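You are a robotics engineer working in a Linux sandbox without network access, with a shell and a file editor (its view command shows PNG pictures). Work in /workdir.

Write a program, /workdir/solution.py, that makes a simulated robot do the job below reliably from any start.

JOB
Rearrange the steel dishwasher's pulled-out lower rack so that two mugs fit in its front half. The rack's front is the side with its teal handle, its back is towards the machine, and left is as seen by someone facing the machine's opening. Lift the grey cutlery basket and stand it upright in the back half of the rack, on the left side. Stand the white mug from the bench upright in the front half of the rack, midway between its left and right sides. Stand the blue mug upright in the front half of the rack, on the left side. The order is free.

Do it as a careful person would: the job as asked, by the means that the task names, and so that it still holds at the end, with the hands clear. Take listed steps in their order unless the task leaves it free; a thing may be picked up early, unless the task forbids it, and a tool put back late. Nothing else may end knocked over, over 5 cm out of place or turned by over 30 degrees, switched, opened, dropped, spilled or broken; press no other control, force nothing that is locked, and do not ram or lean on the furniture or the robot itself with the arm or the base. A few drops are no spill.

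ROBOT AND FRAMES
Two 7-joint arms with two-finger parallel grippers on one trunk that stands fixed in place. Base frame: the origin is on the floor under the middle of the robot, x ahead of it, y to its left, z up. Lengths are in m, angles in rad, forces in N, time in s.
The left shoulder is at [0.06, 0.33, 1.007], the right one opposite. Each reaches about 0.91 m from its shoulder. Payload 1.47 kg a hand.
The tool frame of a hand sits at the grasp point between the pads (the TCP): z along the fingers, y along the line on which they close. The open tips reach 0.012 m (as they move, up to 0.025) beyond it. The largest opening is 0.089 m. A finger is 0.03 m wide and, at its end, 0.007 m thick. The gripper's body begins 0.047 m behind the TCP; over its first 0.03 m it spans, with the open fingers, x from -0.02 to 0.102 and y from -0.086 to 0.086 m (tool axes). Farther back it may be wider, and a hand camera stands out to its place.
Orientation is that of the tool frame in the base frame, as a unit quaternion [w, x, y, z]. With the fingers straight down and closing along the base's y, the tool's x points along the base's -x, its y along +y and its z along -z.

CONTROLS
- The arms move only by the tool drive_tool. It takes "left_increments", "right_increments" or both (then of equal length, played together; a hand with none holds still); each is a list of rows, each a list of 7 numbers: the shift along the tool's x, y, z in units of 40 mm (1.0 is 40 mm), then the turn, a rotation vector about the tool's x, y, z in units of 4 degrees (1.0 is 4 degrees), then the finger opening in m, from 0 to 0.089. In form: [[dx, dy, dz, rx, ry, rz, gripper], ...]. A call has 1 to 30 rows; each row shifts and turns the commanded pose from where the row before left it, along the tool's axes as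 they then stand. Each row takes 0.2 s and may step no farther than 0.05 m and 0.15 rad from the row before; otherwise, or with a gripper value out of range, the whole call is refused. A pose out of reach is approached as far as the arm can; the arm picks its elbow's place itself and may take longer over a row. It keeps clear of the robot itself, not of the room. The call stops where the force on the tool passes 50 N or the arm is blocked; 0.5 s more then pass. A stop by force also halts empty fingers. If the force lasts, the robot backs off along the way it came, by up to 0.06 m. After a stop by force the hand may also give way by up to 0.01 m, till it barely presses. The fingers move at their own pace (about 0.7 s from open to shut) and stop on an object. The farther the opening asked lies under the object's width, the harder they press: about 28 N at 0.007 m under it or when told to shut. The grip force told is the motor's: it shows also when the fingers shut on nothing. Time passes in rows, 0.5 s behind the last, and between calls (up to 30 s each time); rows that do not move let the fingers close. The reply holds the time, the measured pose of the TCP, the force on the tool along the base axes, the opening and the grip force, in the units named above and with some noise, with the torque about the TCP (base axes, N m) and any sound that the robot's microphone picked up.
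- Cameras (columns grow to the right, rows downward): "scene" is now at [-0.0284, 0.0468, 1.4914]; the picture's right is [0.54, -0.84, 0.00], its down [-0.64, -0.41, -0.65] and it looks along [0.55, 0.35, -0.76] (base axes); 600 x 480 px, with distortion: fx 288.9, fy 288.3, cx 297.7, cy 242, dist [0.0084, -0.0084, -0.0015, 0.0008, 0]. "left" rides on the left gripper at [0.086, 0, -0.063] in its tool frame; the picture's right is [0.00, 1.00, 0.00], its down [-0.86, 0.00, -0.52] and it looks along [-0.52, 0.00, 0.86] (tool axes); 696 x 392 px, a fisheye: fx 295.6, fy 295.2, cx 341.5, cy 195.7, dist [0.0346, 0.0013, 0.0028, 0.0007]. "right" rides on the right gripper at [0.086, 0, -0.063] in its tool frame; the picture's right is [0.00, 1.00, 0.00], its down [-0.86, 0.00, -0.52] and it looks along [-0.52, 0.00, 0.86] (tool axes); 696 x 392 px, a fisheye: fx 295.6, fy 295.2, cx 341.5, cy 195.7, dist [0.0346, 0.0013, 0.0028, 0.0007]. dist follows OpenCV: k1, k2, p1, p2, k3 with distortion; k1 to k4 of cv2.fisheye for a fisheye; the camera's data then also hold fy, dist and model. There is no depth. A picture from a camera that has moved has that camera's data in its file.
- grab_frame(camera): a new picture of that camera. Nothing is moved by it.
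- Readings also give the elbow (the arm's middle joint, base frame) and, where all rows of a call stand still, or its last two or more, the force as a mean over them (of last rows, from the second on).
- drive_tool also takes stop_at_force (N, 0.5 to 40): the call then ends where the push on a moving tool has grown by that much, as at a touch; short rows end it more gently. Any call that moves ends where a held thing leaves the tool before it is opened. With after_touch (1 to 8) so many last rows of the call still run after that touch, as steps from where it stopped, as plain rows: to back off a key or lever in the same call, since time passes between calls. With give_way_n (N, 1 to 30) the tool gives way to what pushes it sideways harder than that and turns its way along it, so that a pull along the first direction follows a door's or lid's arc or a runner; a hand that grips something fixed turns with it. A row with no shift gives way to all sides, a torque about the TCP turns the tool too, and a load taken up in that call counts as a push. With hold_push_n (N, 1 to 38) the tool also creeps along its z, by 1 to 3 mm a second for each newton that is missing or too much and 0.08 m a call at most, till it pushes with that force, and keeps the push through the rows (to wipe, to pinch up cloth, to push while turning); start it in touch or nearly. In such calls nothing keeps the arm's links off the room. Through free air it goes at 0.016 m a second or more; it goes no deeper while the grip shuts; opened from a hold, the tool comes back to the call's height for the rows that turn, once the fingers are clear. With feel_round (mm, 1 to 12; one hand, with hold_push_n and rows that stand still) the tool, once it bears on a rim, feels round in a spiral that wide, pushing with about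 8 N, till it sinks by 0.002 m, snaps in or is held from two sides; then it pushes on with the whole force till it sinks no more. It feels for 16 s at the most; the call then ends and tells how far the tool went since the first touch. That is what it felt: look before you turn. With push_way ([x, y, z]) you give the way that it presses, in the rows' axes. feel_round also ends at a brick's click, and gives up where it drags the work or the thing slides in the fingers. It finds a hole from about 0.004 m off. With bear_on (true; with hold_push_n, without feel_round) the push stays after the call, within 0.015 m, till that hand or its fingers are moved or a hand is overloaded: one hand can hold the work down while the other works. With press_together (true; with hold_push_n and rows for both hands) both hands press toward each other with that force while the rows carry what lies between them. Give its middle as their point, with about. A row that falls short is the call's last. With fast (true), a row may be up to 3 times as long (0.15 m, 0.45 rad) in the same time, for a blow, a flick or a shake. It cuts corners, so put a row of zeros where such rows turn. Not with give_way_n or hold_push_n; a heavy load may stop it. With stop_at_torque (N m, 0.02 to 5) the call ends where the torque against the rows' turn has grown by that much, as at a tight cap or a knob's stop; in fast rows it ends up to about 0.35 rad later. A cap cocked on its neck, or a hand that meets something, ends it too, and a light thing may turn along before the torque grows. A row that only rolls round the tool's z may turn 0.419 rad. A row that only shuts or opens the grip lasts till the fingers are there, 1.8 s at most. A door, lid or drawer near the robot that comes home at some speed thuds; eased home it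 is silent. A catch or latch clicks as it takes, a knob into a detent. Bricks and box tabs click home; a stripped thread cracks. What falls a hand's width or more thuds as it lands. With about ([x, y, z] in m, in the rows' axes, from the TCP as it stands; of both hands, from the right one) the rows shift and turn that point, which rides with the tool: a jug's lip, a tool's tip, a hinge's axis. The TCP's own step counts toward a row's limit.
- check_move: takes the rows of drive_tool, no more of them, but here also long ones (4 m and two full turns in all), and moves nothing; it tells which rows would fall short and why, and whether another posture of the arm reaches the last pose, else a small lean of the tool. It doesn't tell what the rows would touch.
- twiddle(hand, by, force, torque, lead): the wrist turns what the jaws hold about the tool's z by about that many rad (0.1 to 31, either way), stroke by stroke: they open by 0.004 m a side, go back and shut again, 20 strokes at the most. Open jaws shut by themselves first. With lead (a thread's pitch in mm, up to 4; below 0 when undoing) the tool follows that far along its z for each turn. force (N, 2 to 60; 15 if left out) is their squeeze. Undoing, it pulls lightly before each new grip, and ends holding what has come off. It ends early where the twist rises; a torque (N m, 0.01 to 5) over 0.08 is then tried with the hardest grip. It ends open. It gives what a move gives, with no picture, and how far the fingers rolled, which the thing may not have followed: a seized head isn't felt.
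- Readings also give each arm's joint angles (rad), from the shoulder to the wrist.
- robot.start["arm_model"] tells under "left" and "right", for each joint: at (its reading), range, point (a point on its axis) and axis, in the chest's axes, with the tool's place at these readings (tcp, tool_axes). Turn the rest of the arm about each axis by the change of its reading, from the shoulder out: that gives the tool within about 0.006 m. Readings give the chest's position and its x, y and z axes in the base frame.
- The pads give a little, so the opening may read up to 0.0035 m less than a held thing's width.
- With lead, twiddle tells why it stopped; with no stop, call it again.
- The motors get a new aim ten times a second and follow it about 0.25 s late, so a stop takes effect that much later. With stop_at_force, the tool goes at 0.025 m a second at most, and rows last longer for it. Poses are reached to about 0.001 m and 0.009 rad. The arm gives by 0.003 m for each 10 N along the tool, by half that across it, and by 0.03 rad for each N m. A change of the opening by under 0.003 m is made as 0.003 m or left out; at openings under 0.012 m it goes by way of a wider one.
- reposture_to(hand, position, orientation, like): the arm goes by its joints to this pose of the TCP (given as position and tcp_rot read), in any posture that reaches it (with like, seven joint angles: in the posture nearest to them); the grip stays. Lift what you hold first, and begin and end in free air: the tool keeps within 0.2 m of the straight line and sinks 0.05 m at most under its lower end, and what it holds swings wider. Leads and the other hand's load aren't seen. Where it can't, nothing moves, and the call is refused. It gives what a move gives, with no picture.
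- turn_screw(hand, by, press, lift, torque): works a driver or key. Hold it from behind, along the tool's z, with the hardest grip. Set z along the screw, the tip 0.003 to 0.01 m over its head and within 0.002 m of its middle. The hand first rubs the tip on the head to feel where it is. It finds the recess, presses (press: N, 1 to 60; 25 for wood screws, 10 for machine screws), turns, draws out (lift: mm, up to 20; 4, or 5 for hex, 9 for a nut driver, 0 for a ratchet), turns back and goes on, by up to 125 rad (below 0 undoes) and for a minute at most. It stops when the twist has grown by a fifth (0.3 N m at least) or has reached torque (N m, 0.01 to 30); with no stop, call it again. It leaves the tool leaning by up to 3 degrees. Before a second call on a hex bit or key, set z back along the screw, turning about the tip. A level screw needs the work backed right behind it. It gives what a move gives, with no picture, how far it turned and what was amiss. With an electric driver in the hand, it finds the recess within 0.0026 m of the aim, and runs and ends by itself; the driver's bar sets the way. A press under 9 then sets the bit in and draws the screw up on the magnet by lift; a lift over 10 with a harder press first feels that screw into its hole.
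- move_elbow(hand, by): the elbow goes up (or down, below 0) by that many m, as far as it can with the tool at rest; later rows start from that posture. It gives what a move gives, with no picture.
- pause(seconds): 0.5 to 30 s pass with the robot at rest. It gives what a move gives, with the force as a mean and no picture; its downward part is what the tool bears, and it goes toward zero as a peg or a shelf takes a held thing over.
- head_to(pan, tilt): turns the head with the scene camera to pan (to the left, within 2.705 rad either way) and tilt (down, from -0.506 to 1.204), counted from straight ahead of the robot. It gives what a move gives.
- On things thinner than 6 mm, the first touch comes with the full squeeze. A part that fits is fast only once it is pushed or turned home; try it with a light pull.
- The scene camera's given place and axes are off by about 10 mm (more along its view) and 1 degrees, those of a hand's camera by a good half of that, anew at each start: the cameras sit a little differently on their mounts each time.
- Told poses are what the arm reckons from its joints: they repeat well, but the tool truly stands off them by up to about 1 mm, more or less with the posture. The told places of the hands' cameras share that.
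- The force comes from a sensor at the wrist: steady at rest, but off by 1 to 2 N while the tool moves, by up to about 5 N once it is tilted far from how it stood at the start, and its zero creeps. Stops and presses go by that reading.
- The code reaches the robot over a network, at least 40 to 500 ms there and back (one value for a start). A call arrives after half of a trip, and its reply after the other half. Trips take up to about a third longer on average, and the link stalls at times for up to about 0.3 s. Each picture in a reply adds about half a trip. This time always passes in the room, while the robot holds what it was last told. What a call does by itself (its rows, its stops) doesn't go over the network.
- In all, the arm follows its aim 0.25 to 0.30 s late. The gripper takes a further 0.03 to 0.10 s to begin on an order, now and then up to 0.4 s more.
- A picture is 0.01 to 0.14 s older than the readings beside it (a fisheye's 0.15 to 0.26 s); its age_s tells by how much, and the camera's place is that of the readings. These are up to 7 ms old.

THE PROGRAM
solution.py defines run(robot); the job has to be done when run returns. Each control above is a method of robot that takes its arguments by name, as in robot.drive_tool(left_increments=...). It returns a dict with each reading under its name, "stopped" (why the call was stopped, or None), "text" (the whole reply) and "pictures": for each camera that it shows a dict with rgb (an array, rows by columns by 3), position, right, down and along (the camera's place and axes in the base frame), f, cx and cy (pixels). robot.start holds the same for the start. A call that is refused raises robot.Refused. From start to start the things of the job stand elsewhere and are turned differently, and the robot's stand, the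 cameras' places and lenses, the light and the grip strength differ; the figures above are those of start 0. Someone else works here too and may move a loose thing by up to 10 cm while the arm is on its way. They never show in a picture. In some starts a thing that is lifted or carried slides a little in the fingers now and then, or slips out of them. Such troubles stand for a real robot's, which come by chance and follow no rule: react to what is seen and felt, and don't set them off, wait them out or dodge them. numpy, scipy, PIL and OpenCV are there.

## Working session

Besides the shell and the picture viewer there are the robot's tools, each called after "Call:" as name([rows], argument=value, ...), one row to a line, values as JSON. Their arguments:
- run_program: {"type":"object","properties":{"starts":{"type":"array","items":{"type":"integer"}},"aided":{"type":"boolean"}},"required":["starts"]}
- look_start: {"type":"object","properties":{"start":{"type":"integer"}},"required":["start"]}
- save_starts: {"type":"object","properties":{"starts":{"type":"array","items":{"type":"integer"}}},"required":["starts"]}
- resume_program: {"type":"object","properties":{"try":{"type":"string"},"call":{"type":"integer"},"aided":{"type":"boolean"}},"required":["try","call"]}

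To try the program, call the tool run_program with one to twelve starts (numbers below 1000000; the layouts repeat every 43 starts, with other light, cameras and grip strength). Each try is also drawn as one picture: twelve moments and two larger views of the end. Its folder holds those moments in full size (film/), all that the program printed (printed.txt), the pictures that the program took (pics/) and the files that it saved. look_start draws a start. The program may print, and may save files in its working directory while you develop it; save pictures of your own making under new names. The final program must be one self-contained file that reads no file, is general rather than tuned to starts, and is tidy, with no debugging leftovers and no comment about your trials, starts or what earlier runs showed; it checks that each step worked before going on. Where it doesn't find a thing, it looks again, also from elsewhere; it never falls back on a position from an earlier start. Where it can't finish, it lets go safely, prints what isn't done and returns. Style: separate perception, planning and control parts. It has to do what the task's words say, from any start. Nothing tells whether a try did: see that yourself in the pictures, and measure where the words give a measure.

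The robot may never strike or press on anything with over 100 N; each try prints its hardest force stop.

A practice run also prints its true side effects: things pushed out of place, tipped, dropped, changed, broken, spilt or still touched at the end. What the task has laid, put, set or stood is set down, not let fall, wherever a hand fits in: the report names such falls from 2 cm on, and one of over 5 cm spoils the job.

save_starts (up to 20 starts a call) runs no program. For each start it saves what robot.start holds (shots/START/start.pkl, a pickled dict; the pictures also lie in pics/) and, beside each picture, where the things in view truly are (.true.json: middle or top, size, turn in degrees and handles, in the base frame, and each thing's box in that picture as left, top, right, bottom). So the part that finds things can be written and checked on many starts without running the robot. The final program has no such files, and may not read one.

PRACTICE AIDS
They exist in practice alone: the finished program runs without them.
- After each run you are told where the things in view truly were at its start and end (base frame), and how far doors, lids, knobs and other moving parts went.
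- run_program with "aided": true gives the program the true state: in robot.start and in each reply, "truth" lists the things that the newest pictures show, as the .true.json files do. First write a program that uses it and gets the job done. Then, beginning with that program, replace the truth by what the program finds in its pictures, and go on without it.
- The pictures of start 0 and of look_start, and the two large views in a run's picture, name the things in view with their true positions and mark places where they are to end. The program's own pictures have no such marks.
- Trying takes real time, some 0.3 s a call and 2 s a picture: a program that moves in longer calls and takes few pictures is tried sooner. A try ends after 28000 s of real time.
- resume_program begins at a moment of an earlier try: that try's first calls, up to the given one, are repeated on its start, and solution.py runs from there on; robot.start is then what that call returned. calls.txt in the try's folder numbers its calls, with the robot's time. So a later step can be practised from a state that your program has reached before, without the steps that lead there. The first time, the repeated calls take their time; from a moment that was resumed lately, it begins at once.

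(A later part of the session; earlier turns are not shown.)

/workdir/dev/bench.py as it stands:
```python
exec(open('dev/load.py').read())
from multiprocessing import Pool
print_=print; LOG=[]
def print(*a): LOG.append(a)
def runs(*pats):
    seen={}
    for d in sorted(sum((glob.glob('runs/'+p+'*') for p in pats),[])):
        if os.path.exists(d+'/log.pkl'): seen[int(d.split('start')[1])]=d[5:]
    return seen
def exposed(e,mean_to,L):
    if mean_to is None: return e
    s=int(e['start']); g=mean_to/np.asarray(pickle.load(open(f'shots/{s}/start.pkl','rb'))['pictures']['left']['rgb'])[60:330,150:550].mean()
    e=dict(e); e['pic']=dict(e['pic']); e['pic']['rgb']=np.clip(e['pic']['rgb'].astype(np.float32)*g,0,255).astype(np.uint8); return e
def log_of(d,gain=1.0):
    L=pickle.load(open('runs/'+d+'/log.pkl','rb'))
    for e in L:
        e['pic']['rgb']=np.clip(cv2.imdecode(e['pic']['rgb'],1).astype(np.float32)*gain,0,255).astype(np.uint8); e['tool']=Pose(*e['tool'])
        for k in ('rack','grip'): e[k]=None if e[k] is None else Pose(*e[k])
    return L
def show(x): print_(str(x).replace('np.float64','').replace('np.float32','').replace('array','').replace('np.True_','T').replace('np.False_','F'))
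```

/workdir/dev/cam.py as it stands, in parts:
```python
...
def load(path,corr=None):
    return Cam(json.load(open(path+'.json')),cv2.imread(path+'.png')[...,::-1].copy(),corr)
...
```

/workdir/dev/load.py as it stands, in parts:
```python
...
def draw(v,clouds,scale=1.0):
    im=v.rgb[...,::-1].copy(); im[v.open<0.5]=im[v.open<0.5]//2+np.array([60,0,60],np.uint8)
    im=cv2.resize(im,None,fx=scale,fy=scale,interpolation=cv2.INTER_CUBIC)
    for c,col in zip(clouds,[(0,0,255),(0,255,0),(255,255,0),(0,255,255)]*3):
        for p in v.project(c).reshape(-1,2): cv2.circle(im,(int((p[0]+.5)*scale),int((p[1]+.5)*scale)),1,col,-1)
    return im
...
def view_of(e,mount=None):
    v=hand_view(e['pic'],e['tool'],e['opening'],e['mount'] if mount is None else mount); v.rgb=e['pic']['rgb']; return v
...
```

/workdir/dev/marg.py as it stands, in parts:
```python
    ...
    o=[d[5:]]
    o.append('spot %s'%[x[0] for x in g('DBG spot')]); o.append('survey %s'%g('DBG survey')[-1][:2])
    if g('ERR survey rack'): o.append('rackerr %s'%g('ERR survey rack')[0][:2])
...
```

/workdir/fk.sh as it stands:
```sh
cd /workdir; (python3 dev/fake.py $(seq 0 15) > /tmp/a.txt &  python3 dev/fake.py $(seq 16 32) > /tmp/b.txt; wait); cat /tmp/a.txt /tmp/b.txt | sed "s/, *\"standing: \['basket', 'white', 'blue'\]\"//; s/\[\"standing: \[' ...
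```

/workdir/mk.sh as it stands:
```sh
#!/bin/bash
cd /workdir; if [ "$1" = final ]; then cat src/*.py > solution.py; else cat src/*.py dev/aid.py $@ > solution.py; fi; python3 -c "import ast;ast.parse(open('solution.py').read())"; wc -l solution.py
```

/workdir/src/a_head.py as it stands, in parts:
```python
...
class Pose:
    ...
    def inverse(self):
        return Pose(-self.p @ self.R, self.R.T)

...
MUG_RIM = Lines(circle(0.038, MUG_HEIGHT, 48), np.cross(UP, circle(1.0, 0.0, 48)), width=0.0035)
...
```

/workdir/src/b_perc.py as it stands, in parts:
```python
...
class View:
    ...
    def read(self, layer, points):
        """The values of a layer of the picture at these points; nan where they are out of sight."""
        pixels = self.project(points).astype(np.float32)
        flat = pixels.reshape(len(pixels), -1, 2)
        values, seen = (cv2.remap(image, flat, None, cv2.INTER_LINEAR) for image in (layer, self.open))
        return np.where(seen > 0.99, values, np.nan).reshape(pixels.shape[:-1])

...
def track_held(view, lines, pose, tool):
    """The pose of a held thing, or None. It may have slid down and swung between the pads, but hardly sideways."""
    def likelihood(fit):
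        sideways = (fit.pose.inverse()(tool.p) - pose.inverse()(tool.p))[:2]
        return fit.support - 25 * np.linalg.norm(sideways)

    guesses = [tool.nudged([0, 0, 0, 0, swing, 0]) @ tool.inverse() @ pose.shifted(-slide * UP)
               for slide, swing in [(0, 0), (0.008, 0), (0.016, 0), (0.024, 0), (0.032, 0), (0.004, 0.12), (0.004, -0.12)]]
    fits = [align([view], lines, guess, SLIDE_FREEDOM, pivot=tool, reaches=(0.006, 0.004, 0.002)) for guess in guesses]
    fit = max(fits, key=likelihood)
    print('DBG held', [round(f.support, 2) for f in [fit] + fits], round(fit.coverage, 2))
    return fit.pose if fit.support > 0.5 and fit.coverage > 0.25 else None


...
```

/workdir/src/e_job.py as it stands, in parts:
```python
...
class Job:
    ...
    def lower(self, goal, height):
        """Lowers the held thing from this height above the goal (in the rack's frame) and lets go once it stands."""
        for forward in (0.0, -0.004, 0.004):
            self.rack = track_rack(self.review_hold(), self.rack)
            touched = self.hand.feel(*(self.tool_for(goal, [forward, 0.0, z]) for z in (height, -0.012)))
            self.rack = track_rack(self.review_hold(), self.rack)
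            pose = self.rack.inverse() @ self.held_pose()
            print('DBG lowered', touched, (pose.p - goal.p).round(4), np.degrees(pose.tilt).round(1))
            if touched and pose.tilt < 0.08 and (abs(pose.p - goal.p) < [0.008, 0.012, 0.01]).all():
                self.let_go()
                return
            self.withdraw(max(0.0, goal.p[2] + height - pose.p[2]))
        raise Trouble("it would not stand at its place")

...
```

```bash
cd /workdir && python3 - <<'E'
import pickle
for d,ii in (('020_start19',(28,29,30)),('020_start14',(28,29)),('020_start15',(35,36)),('020_start18',(72,))):
    L=pickle.load(open('/workdir/runs/'+d+'/log.pkl','rb'))
    for i in ii: print(d,i,[(t['tilt'],t['foot_top_z']) for t in L[i]['truth'] if t['name']=='mug'])
E
sed -i 's/\[0.008, 0.012, 0.01\]).all()/[0.008, 0.012, 0.015]).all()/' src/e_job.py; ./mk.sh; sed -i "s/o.append('spot %s'%\[x\[0\] for x in g('DBG spot')\])/o.append('spot %s'%[(x[0],x[7] if len(x)>7 else 0) for x in g('DBG spot')])/" dev/marg.py; bash fk.sh | cut -c1-200
```

```text
020_start19 28 [(0, [0.837, 0.932]), (2, [1.018, 1.117])]
020_start19 29 [(0, [0.837, 0.932]), (11, [0.996, 1.115])]
020_start19 30 [(0, [0.837, 0.932]), (0, [0.983, 1.079])]
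020_start14 28 [(0, [0.837, 0.932]), (1, [1.02, 1.118])]
020_start14 29 [(0, [0.837, 0.932]), (5, [1.013, 1.119])]
020_start15 35 [(0, [0.837, 0.932]), (2, [1.019, 1.118])]
020_start15 36 [(0, [0.837, 0.932]), (5, [1.011, 1.117])]
020_start18 72 [(0, [0.71, 0.805]), (2, [1.017, 1.117])]
1317 solution.py
0 start 0.002 esc 0.016 rep 146 dev 0.017 tilt 0.02 sink 0.003 miss 0.000 neck 0.27 lim 0.62 [(0.029, 'reposture<roll_and_go<look'), (0.029, 'reposture<roll_and_go<look')] ['DBG aside [0. 0. 0.] -29.9
1 start -0.009 esc 0.016 rep 120 dev 0.007 tilt 0.01 sink 0.005 miss 0.000 neck 0.25 lim 0.46 [(0.021, 'reposture<carry<move_basket<attempt'), (0.022, 'reposture<carry<move_basket<attempt')] []
2 start 0.067 esc 0.056 rep 121 dev 0.009 tilt 0.01 sink 0.005 miss 0.000 neck 0.25 lim 0.44 [(0.021, 'reposture<carry<move_basket<attempt'), (0.022, 'reposture<carry<move_basket<attempt')] []
3 start 0.032 esc 0.047 rep 125 dev 0.007 tilt 0.01 sink 0.003 miss 0.000 neck 0.27 lim 0.67 [(0.044, 'reposture<carry<move_basket<attempt'), (0.045, 'reposture<carry<move_basket<attempt')] []
4 start 0.027 esc 0.025 rep 115 dev 0.006 tilt 0.01 sink 0.005 miss 0.000 neck 0.25 lim 0.66 [(0.021, 'reposture<carry<move_basket<attempt'), (0.022, 'reposture<carry<move_basket<attempt')] []
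5 start 0.031 esc 0.026 rep 117 dev 0.005 tilt 0.01 sink 0.005 miss 0.000 neck 0.25 lim 0.42 [(0.021, 'reposture<carry<move_basket<attempt'), (0.022, 'reposture<carry<move_basket<attempt')] []
6 start 0.026 esc 0.035 rep 115 dev 0.005 tilt 0.01 sink 0.005 miss 0.000 neck 0.25 lim 0.44 [(0.021, 'reposture<carry<move_basket<attempt'), (0.022, 'reposture<carry<move_basket<attempt')] []
7 start 0.030 esc 0.057 rep 124 dev 0.008 tilt 0.02 sink 0.005 miss 0.000 neck 0.28 lim 0.72 [(0.051, 'reposture<carry<move_basket<attempt'), (0.054, 'feel<lower<move_basket<attempt')] []
8 start -0.009 esc 0.021 rep 141 dev 0.006 tilt 0.02 sink 0.003 miss 0.000 neck 0.21 lim 0.40 [(0.068, 'reposture<carry<move_basket<attempt'), (0.068, 'reposture<carry<move_basket<attempt')] []
9 start 0.002 esc 0.022 rep 116 dev 0.005 tilt 0.01 sink 0.005 miss 0.000 neck 0.25 lim 0.41 [(0.021, 'reposture<carry<move_basket<attempt'), (0.022, 'reposture<carry<move_basket<attempt')] []
10 start 0.094 esc 0.069 rep 106 dev 0.018 tilt 0.02 sink 0.003 miss 0.000 neck 0.29 lim 0.48 [(0.033, 'reposture<carry<move_basket<attempt'), (0.033, 'reposture<carry<move_basket<attempt')] []
11 start -0.006 esc 0.018 rep 117 dev 0.004 tilt 0.01 sink 0.005 miss 0.000 neck 0.25 lim 0.42 [(0.021, 'reposture<carry<move_basket<attempt'), (0.022, 'reposture<carry<move_basket<attempt')] []
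12 start 0.009 esc 0.032 rep 122 dev 0.007 tilt 0.01 sink 0.003 miss 0.000 neck 0.27 lim 0.72 [(0.044, 'reposture<carry<move_basket<attempt'), (0.045, 'reposture<carry<move_basket<attempt')] []
13 start -0.016 esc 0.014 rep 117 dev 0.005 tilt 0.01 sink 0.005 miss 0.000 neck 0.25 lim 0.45 [(0.021, 'reposture<carry<move_basket<attempt'), (0.022, 'reposture<carry<move_basket<attempt')] []
14 start -0.006 esc 0.024 rep 134 dev 0.006 tilt 0.02 sink 0.003 miss 0.000 neck 0.22 lim 0.53 [(0.067, 'reposture<carry<move_basket<attempt'), (0.068, 'reposture<carry<move_basket<attempt')] []
15 start 0.059 esc 0.045 rep 115 dev 0.006 tilt 0.01 sink 0.005 miss 0.000 neck 0.25 lim 0.52 [(0.021, 'reposture<carry<move_basket<attempt'), (0.022, 'reposture<carry<move_basket<attempt')] []
16 start 0.006 esc 0.025 rep 116 dev 0.005 tilt 0.01 sink 0.005 miss 0.000 neck 0.25 lim 0.37 [(0.021, 'reposture<carry<move_basket<attempt'), (0.022, 'reposture<carry<move_basket<attempt')] []
17 start -0.010 esc 0.005 rep 133 dev 0.016 tilt 0.01 sink 0.006 miss 0.000 neck 0.29 lim 0.70 [(0.033, 'reposture<carry<move_basket<attempt'), (0.033, 'reposture<carry<move_basket<attempt')] ['DBG as
18 start 0.117 esc 0.057 rep 118 dev 0.004 tilt 0.01 sink 0.005 miss 0.000 neck 0.25 lim 0.37 [(0.021, 'reposture<carry<move_basket<attempt'), (0.022, 'reposture<carry<move_basket<attempt')] []
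19 start 0.046 esc 0.074 rep 143 dev 0.007 tilt 0.02 sink 0.005 miss 0.000 neck 0.15 lim 0.24 [(0.098, 'reposture<carry<move_basket<attempt'), (0.099, 'feel<lower<move_basket<attempt')] []
20 start -0.012 esc 0.017 rep 119 dev 0.005 tilt 0.01 sink 0.005 miss 0.000 neck 0.25 lim 0.37 [(0.021, 'reposture<carry<move_basket<attempt'), (0.022, 'reposture<carry<move_basket<attempt')] []
21 start 0.003 esc 0.027 rep 117 dev 0.007 tilt 0.01 sink 0.005 miss 0.000 neck 0.27 lim 0.67 [(0.044, 'reposture<carry<move_basket<attempt'), (0.045, 'reposture<carry<move_basket<attempt')] []
22 start -0.013 esc 0.004 rep 106 dev 0.010 tilt 0.01 sink 0.006 miss 0.000 neck 0.29 lim 0.41 [(0.033, 'reposture<carry<move_basket<attempt'), (0.033, 'reposture<carry<move_basket<attempt')] []
23 start -0.012 esc 0.015 rep 116 dev 0.005 tilt 0.01 sink 0.005 miss 0.000 neck 0.25 lim 0.36 [(0.021, 'reposture<carry<move_basket<attempt'), (0.022, 'reposture<carry<move_basket<attempt')] []
24 start 0.030 esc 0.030 rep 155 dev 0.005 tilt 0.02 sink 0.007 miss 0.000 neck 0.26 lim 0.48 [(0.051, 'reposture<carry<move_basket<attempt'), (0.054, 'feel<lower<move_basket<attempt')] ['DBG aside [ 
25 start -0.004 esc 0.018 rep 114 dev 0.005 tilt 0.01 sink 0.005 miss 0.000 neck 0.25 lim 0.66 [(0.021, 'reposture<carry<move_basket<attempt'), (0.022, 'reposture<carry<move_basket<attempt')] []
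26 start -0.018 esc 0.012 rep 117 dev 0.003 tilt 0.01 sink 0.005 miss 0.000 neck 0.25 lim 0.49 [(0.021, 'reposture<carry<move_basket<attempt'), (0.022, 'reposture<carry<move_basket<attempt')] []
27 start -0.016 esc 0.014 rep 116 dev 0.005 tilt 0.01 sink 0.005 miss 0.000 neck 0.25 lim 0.66 [(0.021, 'reposture<carry<move_basket<attempt'), (0.022, 'reposture<carry<move_basket<attempt')] []
28 start 0.030 esc 0.026 rep 118 dev 0.007 tilt 0.01 sink 0.005 miss 0.000 neck 0.25 lim 0.53 [(0.021, 'reposture<carry<move_basket<attempt'), (0.022, 'reposture<carry<move_basket<attempt')] []
29 start -0.012 esc 0.015 rep 148 dev 0.003 tilt 0.01 sink 0.005 miss 0.000 neck 0.25 lim 0.47 [(0.021, 'reposture<carry<move_basket<attempt'), (0.022, 'reposture<carry<move_basket<attempt')] ['DBG as
30 start -0.003 esc 0.016 rep 108 dev 0.005 tilt 0.01 sink 0.005 miss 0.000 neck 0.25 lim 0.56 [(0.003, 'reposture<carry<move_basket<attempt'), (0.005, 'reposture<carry<move_basket<attempt')] []
31 start 0.042 esc 0.072 rep 145 dev 0.006 tilt 0.02 sink 0.005 miss 0.000 neck 0.14 lim 0.07 [(0.083, 'reposture<roll_and_go<travel<take'), (0.093, 'reposture<roll_and_go<travel<take')] []
32 start -0.012 esc 0.008 rep 106 dev 0.015 tilt 0.01 sink 0.006 miss 0.000 neck 0.28 lim 0.74 [(0.033, 'reposture<carry<move_basket<attempt'), (0.033, 'reposture<carry<move_basket<attempt')] []
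```

```bash
cd /workdir && cat > /tmp/v.py <<'E'
exec(open('dev/bench.py').read())
ims=[]
for d,i in (('020_start19',28),('020_start19',30),('020_start14',28),('020_start15',35)):
    e=log_of(d)[i]; v=view_of(e); bel=e['tool']@e['grip'].inverse()
    p=track_held(v,MUG_RIM,bel,e['tool']); show(LOG[-1])
    ims.append(draw(v,[bel(MUG_RIM.points),p(MUG_RIM.points)],2)[300:,300:1100])
cv2.imwrite('v/a.png',np.vstack([np.hstack(ims[:2]),np.hstack(ims[2:])]))
E
python3 /tmp/v.py
```

```text
('DBG held', [(0.61), (0.61), (0.12), (0.08), (0.37), (0.32), (0.6), (0.52)], (0.38))
('DBG held', [(1.0), (1.0), (1.0), (0.33), (0.46), (0.35), (1.0), (1.0)], (0.42))
('DBG held', [(0.84), (0.84), (0.47), (0.32), (0.53), (0.59), (0.84), (0.5)], (0.4))
('DBG held', [(0.84), (0.84), (0.47), (0.29), (0.25), (0.29), (0.74), (0.48)], (0.4))
```

View /workdir/v/a.png

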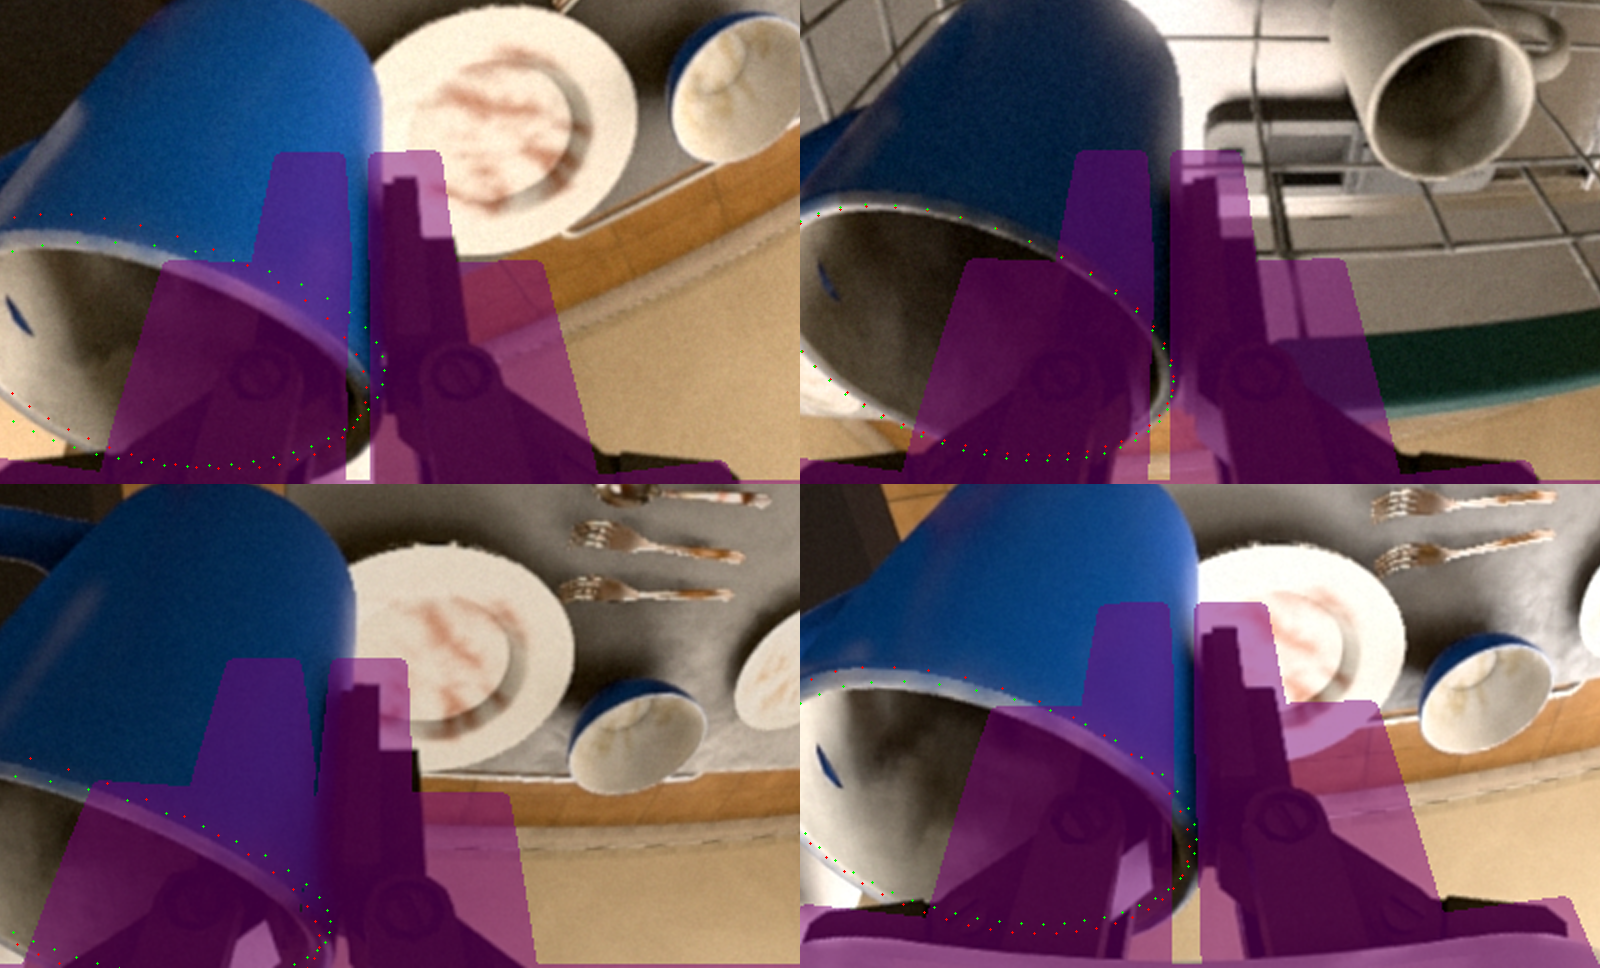

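```bash
cd /workdir && python3 - <<'E'
import glob,re
B=[];M=[]
for d in sorted(glob.glob('runs/019*')+glob.glob('runs/020*')+glob.glob('runs/018*')):
    T=open(d+'/all.txt').read().split('\n')
    for i,l in enumerate(T):
        if l.startswith('DBG held'):
            x=[float(v) for v in re.findall(r'\d+\.\d+',l)]
            k=next((m for m in T[i+1:i+3] if m.startswith('ERR held')),'')
            (M if 'mug' in k else B).append((x[0],d[5:],k[9:60]))
print(sorted(B)[:8]);print(sorted(M)[:8]); print(len(B),len(M))
E
```

```text
[(0.79, '019_start10', 'basket [-41.6  11.7   1.4] yaw -90.3 tilt 0.1 1'), (0.79, '019_start10', 'basket [-42.8  11.2   1.1] yaw -90.0 tilt 0.4 0'), (0.8, '019_start10', 'basket [-42.5  11.1   1.1] yaw -90.1 tilt 0.4 0'), (0.8, '019_start10', 'basket [-42.6  10.6   1.8] yaw -89.7 tilt 0.2 1'), (0.8, '019_start10', 'basket [-42.6  11.4   1.4] yaw -90.1 tilt 0.3 0'), (0.8, '019_start10', 'basket [-42.8  11.2   1.1] yaw -90.1 tilt 0.4 0'), (0.8, '019_start10', 'basket [-42.8  11.3   1.4] yaw -90.1 tilt 0.4 0'), (0.8, '019_start10', 'basket [-44.3  11.2   0.8] yaw -90.0 tilt 1.1 0')]
[(0.43, '019_start11', 'mug [-0.9  1.5  5.8] yaw 4.3 tilt 2.3 2'), (0.61, '020_start19', 'mug [-5.9 13.8  7.1] yaw -3.0 tilt 9.2 2'), (0.65, '019_start11', 'mug [ 5.9 -2.6  3.5] yaw 3.2 tilt 2.4 1'), (0.65, '019_start4', 'mug [ 2.9 -1.5  4.5] yaw 0.8 tilt 1.3 1'), (0.69, '020_start18', 'mug [-2.   0.4  4.4] yaw -4.0 tilt 1.7 2'), (0.84, '020_start14', 'mug [-5.   2.   0.2] yaw -2.5 tilt 4.6 1'), (0.84, '020_start15', 'mug [-4.4  2.2  2.3] yaw -1.2 tilt 3.2 2'), (0.88, '020_start18', 'mug [0.9 1.7 7.6] yaw -4.2 tilt 0.8 3')]
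88 155
```

```bash
cd /workdir && sed -i 's/return fit.pose if fit.support > 0.5 and fit.coverage > 0.25 else None/return fit.pose if fit.support > 0.7 and fit.coverage > 0.25 else None/' src/b_perc.py && ./mk.sh
```

```text
1317 solution.py
```

Call:
run_program(starts=[18,53,64,74,88,91,99,106], aided=true)

```text
start 18: the program ran to its end; ended at 519 s after 312 calls; force stops 0; side effects: none; picture: runs/026_start18/film.png
truly, at the start (base frame, m): cutlery basket middle [0.414, 0.754, 0.946], turned 75.0 degrees; lower rack back left spot top [0.173, 0.628, 0.837], turned 75.0 degrees; mug middle [0.422, 0.345, 0.757], turned -45.0 degrees; lower rack front middle spot top [0.406, 0.727, 0.837], turned 75.0 degrees; mug middle [0.421, 0.151, 0.757], turned -171.0 degrees; lower rack front left spot top [0.367, 0.577, 0.837], turned 75.0 degrees; left basket lid middle [0.401, 0.707, 0.965], turned to -0.0 degrees (shut 0.0, open 86.0); steel dishwasher lower rack middle [0.357, 0.74, 0.88], slid to 0.525 (shut 0.0, open 0.525); right basket lid middle [0.426, 0.801, 0.965], turned to -0.0 degrees (shut 0.0, open 86.0); used tumbler middle [0.565, 0.182, 0.756], turned 90.0 degrees
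truly, at the end (base frame, m): cutlery basket middle [0.173, 0.631, 0.946], turned 75.0 degrees; mug middle [0.497, 0.732, 0.884], turned 71.0 degrees; lower rack front middle spot top [0.406, 0.727, 0.837], turned 75.0 degrees; mug middle [0.45, 0.531, 0.884], turned -113.0 degrees; lower rack front left spot top [0.366, 0.577, 0.837], turned 75.0 degrees; steel dishwasher cover release key middle [0.597, 0.585, 0.812], slid to -0.0 (shut 0.0, open 0.002); left basket lid middle [0.16, 0.584, 0.965], turned to -0.0 degrees (shut 0.0, open 86.0); steel dishwasher lower rack middle [0.357, 0.74, 0.88], slid to 0.5244 (shut 0.0, open 0.525); steel dishwasher tablet cover middle [0.627, 0.697, 0.814], slid to 0.066 (shut 0.0, open 0.066); right basket lid middle [0.186, 0.678, 0.965], turned to -0.0 degrees (shut 0.0, open 86.0)
truly, parts that move: left basket lid turns from 0 (shut) to 86 (open) degrees: -0 at the start, -0 to -0 on the way, -0 at the end; steel dishwasher lower rack slides from 0 (shut) to 525 (open) mm: 525 at the start, 524.3 to 525 on the way, 524.4 at the end; right basket lid turns from 0 (shut) to 86 (open) degrees: -0 at the start, -0 to -0 on the way, -0 at the end; steel dishwasher cover release key slides from 0 (shut) to 2 (open) mm: -0 at the start, -0 to -0 on the way, -0 at the end; steel dishwasher tablet cover slides from 0 (shut) to 66 (open) mm: 66 at the start, 66 to 66 on the way, 66 at the end; steel dishwasher door turns from 0 (shut) to 90 (open) degrees: 90 at the start, 90 to 90 on the way, 90 at the end; steel dishwasher upper rack slides from 0 (shut) to 440 (open) mm: 0 at the start, 0 to 0 on the way, 0 at the end
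DBG lowered True [0.0015 0.0009 0.0022] 0.4
white: it is no longer where it was seen
white: it is no longer where it was seen
white: it is no longer where it was seen
DBG lowered True [-0.0012  0.0008  0.01  ] 0.1
DBG lowered True [0.0007 0.0011 0.0064] 1.1

start 53: the program ran to its end; ended at 269 s after 171 calls; force stops 0; side effects: none; picture: runs/026_start53/film.png
truly, at the start (base frame, m): cutlery basket middle [0.464, 0.804, 0.946], turned 75.0 degrees; lower rack back left spot top [0.224, 0.678, 0.837], turned 75.0 degrees; mug middle [0.467, 0.302, 0.757], turned 122.0 degrees; lower rack front middle spot top [0.457, 0.777, 0.837], turned 75.0 degrees; mug middle [0.522, 0.123, 0.757], turned 7.0 degrees; lower rack front left spot top [0.417, 0.627, 0.837], turned 75.0 degrees; left basket lid middle [0.451, 0.757, 0.965], turned to -0.0 degrees (shut 0.0, open 86.0); steel dishwasher lower rack middle [0.408, 0.79, 0.88], slid to 0.525 (shut 0.0, open 0.525); right basket lid middle [0.476, 0.851, 0.965], turned to -0.0 degrees (shut 0.0, open 86.0); steel dishwasher salt cap middle [-0.017, 0.727, 0.778], turned 90.0 degrees; steel dishwasher door middle [0.434, 0.783, 0.764], turned to 90.0 degrees (shut 0.0, open 90.0); steel dishwasher filter middle [0.017, 0.894, 0.736], turned 90.0 degrees
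truly, at the end (base frame, m): cutlery basket middle [0.223, 0.683, 0.946], turned 75.0 degrees; mug middle [0.56, 0.767, 0.884], turned 52.0 degrees; lower rack front middle spot top [0.456, 0.777, 0.837], turned 75.0 degrees; mug middle [0.501, 0.586, 0.884], turned -111.0 degrees; lower rack front left spot top [0.416, 0.627, 0.837], turned 75.0 degrees; left basket lid middle [0.21, 0.636, 0.965], turned to -0.0 degrees (shut 0.0, open 86.0); steel dishwasher cover release key middle [0.648, 0.635, 0.812], slid to -0.0 (shut 0.0, open 0.002); right basket lid middle [0.235, 0.73, 0.965], turned to -0.0 degrees (shut 0.0, open 86.0); used tumbler middle [0.615, 0.293, 0.756], turned 90.0 degrees; steel dishwasher lower rack middle [0.407, 0.79, 0.88], slid to 0.5244 (shut 0.0, open 0.525)
truly, parts that move: left basket lid turns from 0 (shut) to 86 (open) degrees: -0 at the start, -0 to -0 on the way, -0 at the end; steel dishwasher lower rack slides from 0 (shut) to 525 (open) mm: 525 at the start, 524.3 to 525 on the way, 524.4 at the end; right basket lid turns from 0 (shut) to 86 (open) degrees: -0 at the start, -0 to -0 on the way, -0 at the end; steel dishwasher door turns from 0 (shut) to 90 (open) degrees: 90 at the start, 90 to 90 on the way, 90 at the end; steel dishwasher cover release key slides from 0 (shut) to 2 (open) mm: -0 at the start, -0 to -0 on the way, -0 at the end; steel dishwasher tablet cover slides from 0 (shut) to 66 (open) mm: 66 at the start, 66 to 66 on the way, 66 at the end
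DBG lowered True [0.0004 0.0003 0.0005] 0.2
DBG lowered True [-0.0001  0.0013  0.0029] 0.7
DBG lowered True [0.0018 0.0005 0.0015] 0.7

start 64: the program ran to its end; ended at 251 s after 182 calls; force stops 0; side effects: none; picture: runs/026_start64/film.png
truly, at the start (base frame, m): cutlery basket middle [0.414, 0.804, 0.946], turned 75.0 degrees; lower rack back left spot top [0.173, 0.678, 0.837], turned 75.0 degrees; mug middle [0.422, 0.31, 0.757], turned -139.0 degrees; mug middle [0.476, 0.1, 0.757], turned 97.0 degrees; lower rack front left spot top [0.367, 0.627, 0.837], turned 75.0 degrees; left basket lid middle [0.401, 0.757, 0.965], turned to -0.0 degrees (shut 0.0, open 86.0); right basket lid middle [0.426, 0.851, 0.965], turned to -0.0 degrees (shut 0.0, open 86.0); steel dishwasher lower rack middle [0.357, 0.79, 0.88], slid to 0.525 (shut 0.0, open 0.525); steel dishwasher cover release key middle [0.597, 0.635, 0.812], slid to -0.0 (shut 0.0, open 0.002)
truly, at the end (base frame, m): cutlery basket middle [0.172, 0.683, 0.946], turned 75.0 degrees; mug middle [0.513, 0.768, 0.884], turned 54.0 degrees; lower rack front middle spot top [0.406, 0.777, 0.837], turned 75.0 degrees; mug middle [0.456, 0.583, 0.884], turned -104.0 degrees; lower rack front left spot top [0.367, 0.627, 0.837], turned 75.0 degrees; steel dishwasher cover release key middle [0.597, 0.635, 0.812], slid to -0.0 (shut 0.0, open 0.002); left basket lid middle [0.159, 0.636, 0.965], turned to -0.0 degrees (shut 0.0, open 86.0)
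truly, parts that move: left basket lid turns from 0 (shut) to 86 (open) degrees: -0 at the start, -0 to -0 on the way, -0 at the end; right basket lid turns from 0 (shut) to 86 (open) degrees: -0 at the start, -0 to -0 on the way, -0 at the end; steel dishwasher lower rack slides from 0 (shut) to 525 (open) mm: 525 at the start, 525 to 525 on the way, 525 at the end; steel dishwasher cover release key slides from 0 (shut) to 2 (open) mm: -0 at the start, -0 to -0 on the way, -0 at the end; steel dishwasher tablet cover slides from 0 (shut) to 66 (open) mm: 66 at the start, 66 to 66 on the way, 66 at the end; steel dishwasher door turns from 0 (shut) to 90 (open) degrees: 90 at the start, 90 to 90 on the way, 90 at the end; steel dishwasher upper rack slides from 0 (shut) to 440 (open) mm: 0 at the start, 0 to 0 on the way, 0 at the end; front cup shelf turns from 0 (shut) to 95 (open) degrees: -0 at the start, -0 to -0 on the way, -0 at the end
DBG lowered True [-0.      0.0001  0.001 ] 0.0
DBG lowered True [0.0026 0.0006 0.0052] 1.3
DBG lowered True [-0.0015  0.0022  0.0048] 1.4

start 74: the program ran to its end; ended at 284 s after 213 calls; force stops 0; side effects: none; picture: runs/026_start74/film.png
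truly, at the start (base frame, m): cutlery basket middle [0.264, 0.804, 0.946], turned 75.0 degrees; lower rack back left spot top [0.023, 0.678, 0.837], turned 75.0 degrees; mug middle [0.279, 0.274, 0.757], turned -74.0 degrees; lower rack front middle spot top [0.256, 0.777, 0.837], turned 75.0 degrees; mug middle [0.304, 0.145, 0.757], turned -174.0 degrees; lower rack front left spot top [0.217, 0.627, 0.837], turned 75.0 degrees; left basket lid middle [0.251, 0.757, 0.965], turned to -0.0 degrees (shut 0.0, open 86.0); steel dishwasher lower rack middle [0.207, 0.79, 0.88], slid to 0.525 (shut 0.0, open 0.525); right basket lid middle [0.276, 0.851, 0.965], turned to -0.0 degrees (shut 0.0, open 86.0); steel dishwasher door middle [0.234, 0.783, 0.764], turned to 90.0 degrees (shut 0.0, open 90.0); steel dishwasher upper rack middle [-0.305, 0.876, 1.185], slid to 0.0 (shut 0.0, open 0.44); steel dishwasher salt cap middle [-0.217, 0.727, 0.778], turned 90.0 degrees; front cup shelf middle [-0.176, 1.06, 1.246], turned to -0.0 degrees (shut 0.0, open 95.0)
truly, at the end (base frame, m): cutlery basket middle [0.022, 0.686, 0.946], turned 75.0 degrees; lower rack back left spot top [0.023, 0.678, 0.837], turned 75.0 degrees; mug middle [0.348, 0.77, 0.884], turned 93.0 degrees; lower rack front middle spot top [0.256, 0.777, 0.837], turned 75.0 degrees; mug middle [0.306, 0.582, 0.884], turned -105.0 degrees; lower rack front left spot top [0.217, 0.627, 0.837], turned 75.0 degrees; steel dishwasher cover release key middle [0.447, 0.635, 0.812], slid to -0.0 (shut 0.0, open 0.002); used tumbler middle [0.415, 0.306, 0.756], turned 90.0 degrees
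truly, parts that move: left basket lid turns from 0 (shut) to 86 (open) degrees: -0 at the start, -0 to -0 on the way, -0 at the end; steel dishwasher lower rack slides from 0 (shut) to 525 (open) mm: 525 at the start, 525 to 525 on the way, 525 at the end; right basket lid turns from 0 (shut) to 86 (open) degrees: -0 at the start, -0 to -0 on the way, -0 at the end; steel dishwasher door turns from 0 (shut) to 90 (open) degrees: 90 at the start, 90 to 90 on the way, 90 at the end; steel dishwasher upper rack slides from 0 (shut) to 440 (open) mm: 0 at the start, 0 to 0 on the way, 0 at the end; front cup shelf turns from 0 (shut) to 95 (open) degrees: -0 at the start, -0 to -0 on the way, -0 at the end; steel dishwasher cover release key slides from 0 (shut) to 2 (open) mm: -0 at the start, -0 to -0 on the way, -0 at the end; steel dishwasher tablet cover slides from 0 (shut) to 66 (open) mm: 66 at the start, 66 to 66 on the way, 66 at the end
DBG lowered True [0.0006 0.0018 0.0006] 0.3
DBG lowered True [ 0.0015 -0.0001  0.0024] 1.1
DBG lowered True [0.0018 0.0016 0.0055] 1.3

start 88: the program ran to its end; ended at 325 s after 219 calls; force stops 0; side effects: none; picture: runs/026_start88/film.png
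truly, at the start (base frame, m): cutlery basket middle [0.414, 0.754, 0.946], turned 75.0 degrees; lower rack back left spot top [0.174, 0.628, 0.837], turned 75.0 degrees; mug middle [0.431, 0.233, 0.757], turned -147.0 degrees; lower rack front middle spot top [0.407, 0.727, 0.837], turned 75.0 degrees; mug middle [0.48, -0.021, 0.757], turned 90.0 degrees; lower rack front left spot top [0.367, 0.577, 0.837], turned 75.0 degrees; left basket lid middle [0.401, 0.707, 0.965], turned to -0.0 degrees (shut 0.0, open 86.0); steel dishwasher cover release key middle [0.598, 0.585, 0.812], slid to -0.0 (shut 0.0, open 0.002); steel dishwasher lower rack middle [0.358, 0.74, 0.88], slid to 0.525 (shut 0.0, open 0.525); right basket lid middle [0.426, 0.801, 0.965], turned to -0.0 degrees (shut 0.0, open 86.0); steel dishwasher tablet cover middle [0.628, 0.697, 0.814], slid to 0.066 (shut 0.0, open 0.066); steel dishwasher door middle [0.384, 0.733, 0.764], turned to 90.0 degrees (shut 0.0, open 90.0)
truly, at the end (base frame, m): cutlery basket middle [0.172, 0.632, 0.946], turned 75.0 degrees; mug middle [0.514, 0.715, 0.884], turned 53.0 degrees; lower rack front middle spot top [0.407, 0.727, 0.837], turned 75.0 degrees; mug middle [0.453, 0.535, 0.884], turned -105.0 degrees; lower rack front left spot top [0.367, 0.577, 0.837], turned 75.0 degrees; steel dishwasher cover release key middle [0.598, 0.585, 0.812], slid to -0.0 (shut 0.0, open 0.002); left basket lid middle [0.159, 0.585, 0.965], turned to -0.0 degrees (shut 0.0, open 86.0); steel dishwasher lower rack middle [0.358, 0.74, 0.88], slid to 0.525 (shut 0.0, open 0.525); steel dishwasher tablet cover middle [0.628, 0.697, 0.814], slid to 0.066 (shut 0.0, open 0.066); right basket lid middle [0.185, 0.679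, 0.965], turned to -0.0 degrees (shut 0.0, open 86.0)
truly, parts that move: left basket lid turns from 0 (shut) to 86 (open) degrees: -0 at the start, -0 to -0 on the way, -0 at the end; steel dishwasher cover release key slides from 0 (shut) to 2 (open) mm: -0 at the start, -0 to -0 on the way, -0 at the end; steel dishwasher lower rack slides from 0 (shut) to 525 (open) mm: 525 at the start, 525 to 525 on the way, 525 at the end; right basket lid turns from 0 (shut) to 86 (open) degrees: -0 at the start, -0 to -0 on the way, -0 at the end; steel dishwasher tablet cover slides from 0 (shut) to 66 (open) mm: 66 at the start, 66 to 66 on the way, 66 at the end; steel dishwasher door turns from 0 (shut) to 90 (open) degrees: 90 at the start, 90 to 90 on the way, 90 at the end; steel dishwasher upper rack slides from 0 (shut) to 440 (open) mm: 0 at the start, 0 to 0 on the way, 0 at the end; front cup shelf turns from 0 (shut) to 95 (open) degrees: -0 at the start, -0 to -0 on the way, -0 at the end
DBG lowered True [-0.0011  0.0001  0.0014] 0.3
DBG lowered True [ 0.0028 -0.003   0.0061] 2.1
blue: it is no longer where it was seen
DBG lowered True [-0.0026  0.0011  0.0036] 1.0

start 91: the program ran to its end; ended at 250 s after 180 calls; force stops 0; side effects: none; picture: runs/026_start91/film.png
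truly, at the start (base frame, m): cutlery basket middle [0.414, 0.754, 0.946], turned 75.0 degrees; lower rack back left spot top [0.173, 0.628, 0.837], turned 75.0 degrees; mug middle [0.443, 0.295, 0.757], turned 67.0 degrees; mug middle [0.487, 0.118, 0.757], turned 123.0 degrees; lower rack front left spot top [0.367, 0.577, 0.837], turned 75.0 degrees; left basket lid middle [0.401, 0.707, 0.965], turned to -0.0 degrees (shut 0.0, open 86.0); steel dishwasher lower rack middle [0.357, 0.74, 0.88], slid to 0.525 (shut 0.0, open 0.525); right basket lid middle [0.426, 0.801, 0.965], turned to -0.0 degrees (shut 0.0, open 86.0); steel dishwasher cover release key middle [0.597, 0.585, 0.812], slid to -0.0 (shut 0.0, open 0.002); steel dishwasher door middle [0.384, 0.733, 0.764], turned to 90.0 degrees (shut 0.0, open 90.0); steel dishwasher tablet cover middle [0.627, 0.697, 0.814], slid to 0.066 (shut 0.0, open 0.066)
truly, at the end (base frame, m): cutlery basket middle [0.171, 0.633, 0.946], turned 75.0 degrees; mug middle [0.507, 0.719, 0.884], turned 68.0 degrees; lower rack front middle spot top [0.406, 0.727, 0.837], turned 75.0 degrees; mug middle [0.455, 0.533, 0.884], turned -104.0 degrees; lower rack front left spot top [0.367, 0.577, 0.837], turned 75.0 degrees; steel dishwasher cover release key middle [0.597, 0.585, 0.812], slid to -0.0 (shut 0.0, open 0.002); steel dishwasher lower rack middle [0.357, 0.74, 0.88], slid to 0.525 (shut 0.0, open 0.525); left basket lid middle [0.159, 0.586, 0.965], turned to -0.0 degrees (shut 0.0, open 86.0); steel dishwasher tablet cover middle [0.627, 0.697, 0.814], slid to 0.066 (shut 0.0, open 0.066); right basket lid middle [0.184, 0.681, 0.965], turned to -0.0 degrees (shut 0.0, open 86.0)
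truly, parts that move: left basket lid turns from 0 (shut) to 86 (open) degrees: -0 at the start, -0 to -0 on the way, -0 at the end; steel dishwasher lower rack slides from 0 (shut) to 525 (open) mm: 525 at the start, 525 to 525 on the way, 525 at the end; right basket lid turns from 0 (shut) to 86 (open) degrees: -0 at the start, -0 to -0 on the way, -0 at the end; steel dishwasher cover release key slides from 0 (shut) to 2 (open) mm: -0 at the start, -0 to -0 on the way, -0 at the end; steel dishwasher door turns from 0 (shut) to 90 (open) degrees: 90 at the start, 90 to 90 on the way, 90 at the end; steel dishwasher tablet cover slides from 0 (shut) to 66 (open) mm: 66 at the start, 66 to 66 on the way, 66 at the end; steel dishwasher upper rack slides from 0 (shut) to 440 (open) mm: 0 at the start, 0 to 0 on the way, 0 at the end; front cup shelf turns from 0 (shut) to 95 (open) degrees: -0 at the start, -0 to -0 on the way, -0 at the end
DBG lowered True [-0.0015  0.0004  0.0008] 0.1
DBG lowered True [0.0014 0.0022 0.0029] 1.5
DBG lowered True [0.0005 0.0011 0.0051] 0.7

start 99: the program ran to its end; ended at 263 s after 182 calls; force stops 0; side effects: none; picture: runs/026_start99/film.png
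truly, at the start (base frame, m): cutlery basket middle [0.414, 0.754, 0.946], turned 75.0 degrees; lower rack back left spot top [0.174, 0.628, 0.837], turned 75.0 degrees; mug middle [0.441, 0.281, 0.757], turned 28.0 degrees; lower rack front middle spot top [0.407, 0.727, 0.837], turned 75.0 degrees; mug middle [0.482, 0.102, 0.757], turned 153.0 degrees; lower rack front left spot top [0.367, 0.577, 0.837], turned 75.0 degrees; left basket lid middle [0.401, 0.707, 0.965], turned to -0.0 degrees (shut 0.0, open 86.0); steel dishwasher lower rack middle [0.358, 0.74, 0.88], slid to 0.525 (shut 0.0, open 0.525); right basket lid middle [0.426, 0.801, 0.965], turned to -0.0 degrees (shut 0.0, open 86.0); steel dishwasher cover release key middle [0.598, 0.585, 0.812], slid to -0.0 (shut 0.0, open 0.002); steel dishwasher door middle [0.384, 0.733, 0.764], turned to 90.0 degrees (shut 0.0, open 90.0); steel dishwasher tablet cover middle [0.628, 0.697, 0.814], slid to 0.066 (shut 0.0, open 0.066)
truly, at the end (base frame, m): cutlery basket middle [0.172, 0.631, 0.946], turned 75.0 degrees; mug middle [0.511, 0.715, 0.884], turned 54.0 degrees; lower rack front middle spot top [0.407, 0.727, 0.837], turned 75.0 degrees; mug middle [0.454, 0.535, 0.884], turned -103.0 degrees; lower rack front left spot top [0.367, 0.577, 0.837], turned 75.0 degrees; steel dishwasher cover release key middle [0.598, 0.585, 0.812], slid to -0.0 (shut 0.0, open 0.002); left basket lid middle [0.159, 0.584, 0.965], turned to -0.0 degrees (shut 0.0, open 86.0); steel dishwasher lower rack middle [0.358, 0.74, 0.88], slid to 0.525 (shut 0.0, open 0.525); steel dishwasher tablet cover middle [0.628, 0.697, 0.814], slid to 0.066 (shut 0.0, open 0.066); right basket lid middle [0.184, 0.678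, 0.965], turned to -0.0 degrees (shut 0.0, open 86.0)
truly, parts that move: left basket lid turns from 0 (shut) to 86 (open) degrees: -0 at the start, -0 to -0 on the way, -0 at the end; steel dishwasher lower rack slides from 0 (shut) to 525 (open) mm: 525 at the start, 525 to 525 on the way, 525 at the end; right basket lid turns from 0 (shut) to 86 (open) degrees: -0 at the start, -0 to -0 on the way, -0 at the end; steel dishwasher cover release key slides from 0 (shut) to 2 (open) mm: -0 at the start, -0 to -0 on the way, -0 at the end; steel dishwasher door turns from 0 (shut) to 90 (open) degrees: 90 at the start, 90 to 90 on the way, 90 at the end; steel dishwasher tablet cover slides from 0 (shut) to 66 (open) mm: 66 at the start, 66 to 66 on the way, 66 at the end; steel dishwasher upper rack slides from 0 (shut) to 440 (open) mm: 0 at the start, 0 to 0 on the way, 0 at the end; front cup shelf turns from 0 (shut) to 95 (open) degrees: -0 at the start, -0 to -0 on the way, -0 at the end
DBG lowered True [-0.001  -0.0008  0.0009] 0.5
DBG lowered True [ 0.0023 -0.0002  0.0036] 1.5
DBG lowered True [-0.0024  0.0001  0.0021] 1.1

start 106: the program ran to its end; ended at 280 s after 187 calls; force stops 0; side effects: none; picture: runs/026_start106/film.png
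truly, at the start (base frame, m): cutlery basket middle [0.414, 0.754, 0.946], turned 75.0 degrees; lower rack back left spot top [0.173, 0.628, 0.837], turned 75.0 degrees; mug middle [0.416, 0.242, 0.757], turned 110.0 degrees; lower rack front middle spot top [0.406, 0.727, 0.837], turned 75.0 degrees; mug middle [0.486, 0.083, 0.757], turned -18.0 degrees; lower rack front left spot top [0.367, 0.577, 0.837], turned 75.0 degrees; left basket lid middle [0.401, 0.707, 0.965], turned to -0.0 degrees (shut 0.0, open 86.0); steel dishwasher lower rack middle [0.357, 0.74, 0.88], slid to 0.525 (shut 0.0, open 0.525); right basket lid middle [0.426, 0.801, 0.965], turned to -0.0 degrees (shut 0.0, open 86.0); steel dishwasher cover release key middle [0.597, 0.585, 0.812], slid to -0.0 (shut 0.0, open 0.002); steel dishwasher door middle [0.384, 0.733, 0.764], turned to 90.0 degrees (shut 0.0, open 90.0); steel dishwasher tablet cover middle [0.627, 0.697, 0.814], slid to 0.066 (shut 0.0, open 0.066)
truly, at the end (base frame, m): cutlery basket middle [0.174, 0.632, 0.946], turned 75.0 degrees; mug middle [0.503, 0.682, 0.884], turned -83.0 degrees; lower rack front middle spot top [0.406, 0.727, 0.837], turned 75.0 degrees; mug middle [0.447, 0.539, 0.884], turned -123.0 degrees; lower rack front left spot top [0.367, 0.577, 0.837], turned 75.0 degrees; steel dishwasher cover release key middle [0.597, 0.585, 0.812], slid to -0.0 (shut 0.0, open 0.002); left basket lid middle [0.161, 0.585, 0.965], turned to -0.0 degrees (shut 0.0, open 86.0); steel dishwasher lower rack middle [0.357, 0.74, 0.88], slid to 0.525 (shut 0.0, open 0.525); steel dishwasher tablet cover middle [0.627, 0.697, 0.814], slid to 0.066 (shut 0.0, open 0.066); right basket lid middle [0.186,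 0.679, 0.965], turned to -0.0 degrees (shut 0.0, open 86.0)
truly, parts that move: left basket lid turns from 0 (shut) to 86 (open) degrees: -0 at the start, -0 to -0 on the way, -0 at the end; steel dishwasher lower rack slides from 0 (shut) to 525 (open) mm: 525 at the start, 525 to 525 on the way, 525 at the end; right basket lid turns from 0 (shut) to 86 (open) degrees: -0 at the start, -0 to -0 on the way, -0 at the end; steel dishwasher cover release key slides from 0 (shut) to 2 (open) mm: -0 at the start, -0 to -0 on the way, -0 at the end; steel dishwasher door turns from 0 (shut) to 90 (open) degrees: 90 at the start, 90 to 90 on the way, 90 at the end; steel dishwasher tablet cover slides from 0 (shut) to 66 (open) mm: 66 at the start, 66 to 66 on the way, 66 at the end; steel dishwasher upper rack slides from 0 (shut) to 440 (open) mm: 0 at the start, 0 to 0 on the way, 0 at the end; front cup shelf turns from 0 (shut) to 95 (open) degrees: -0 at the start, -0 to -0 on the way, -0 at the end
DBG lowered True [0.0008 0.0012 0.0019] 0.1
DBG lowered True [0.0006 0.002  0.0053] 1.2
DBG lowered True [0.0015 0.0017 0.0024] 0.5
```

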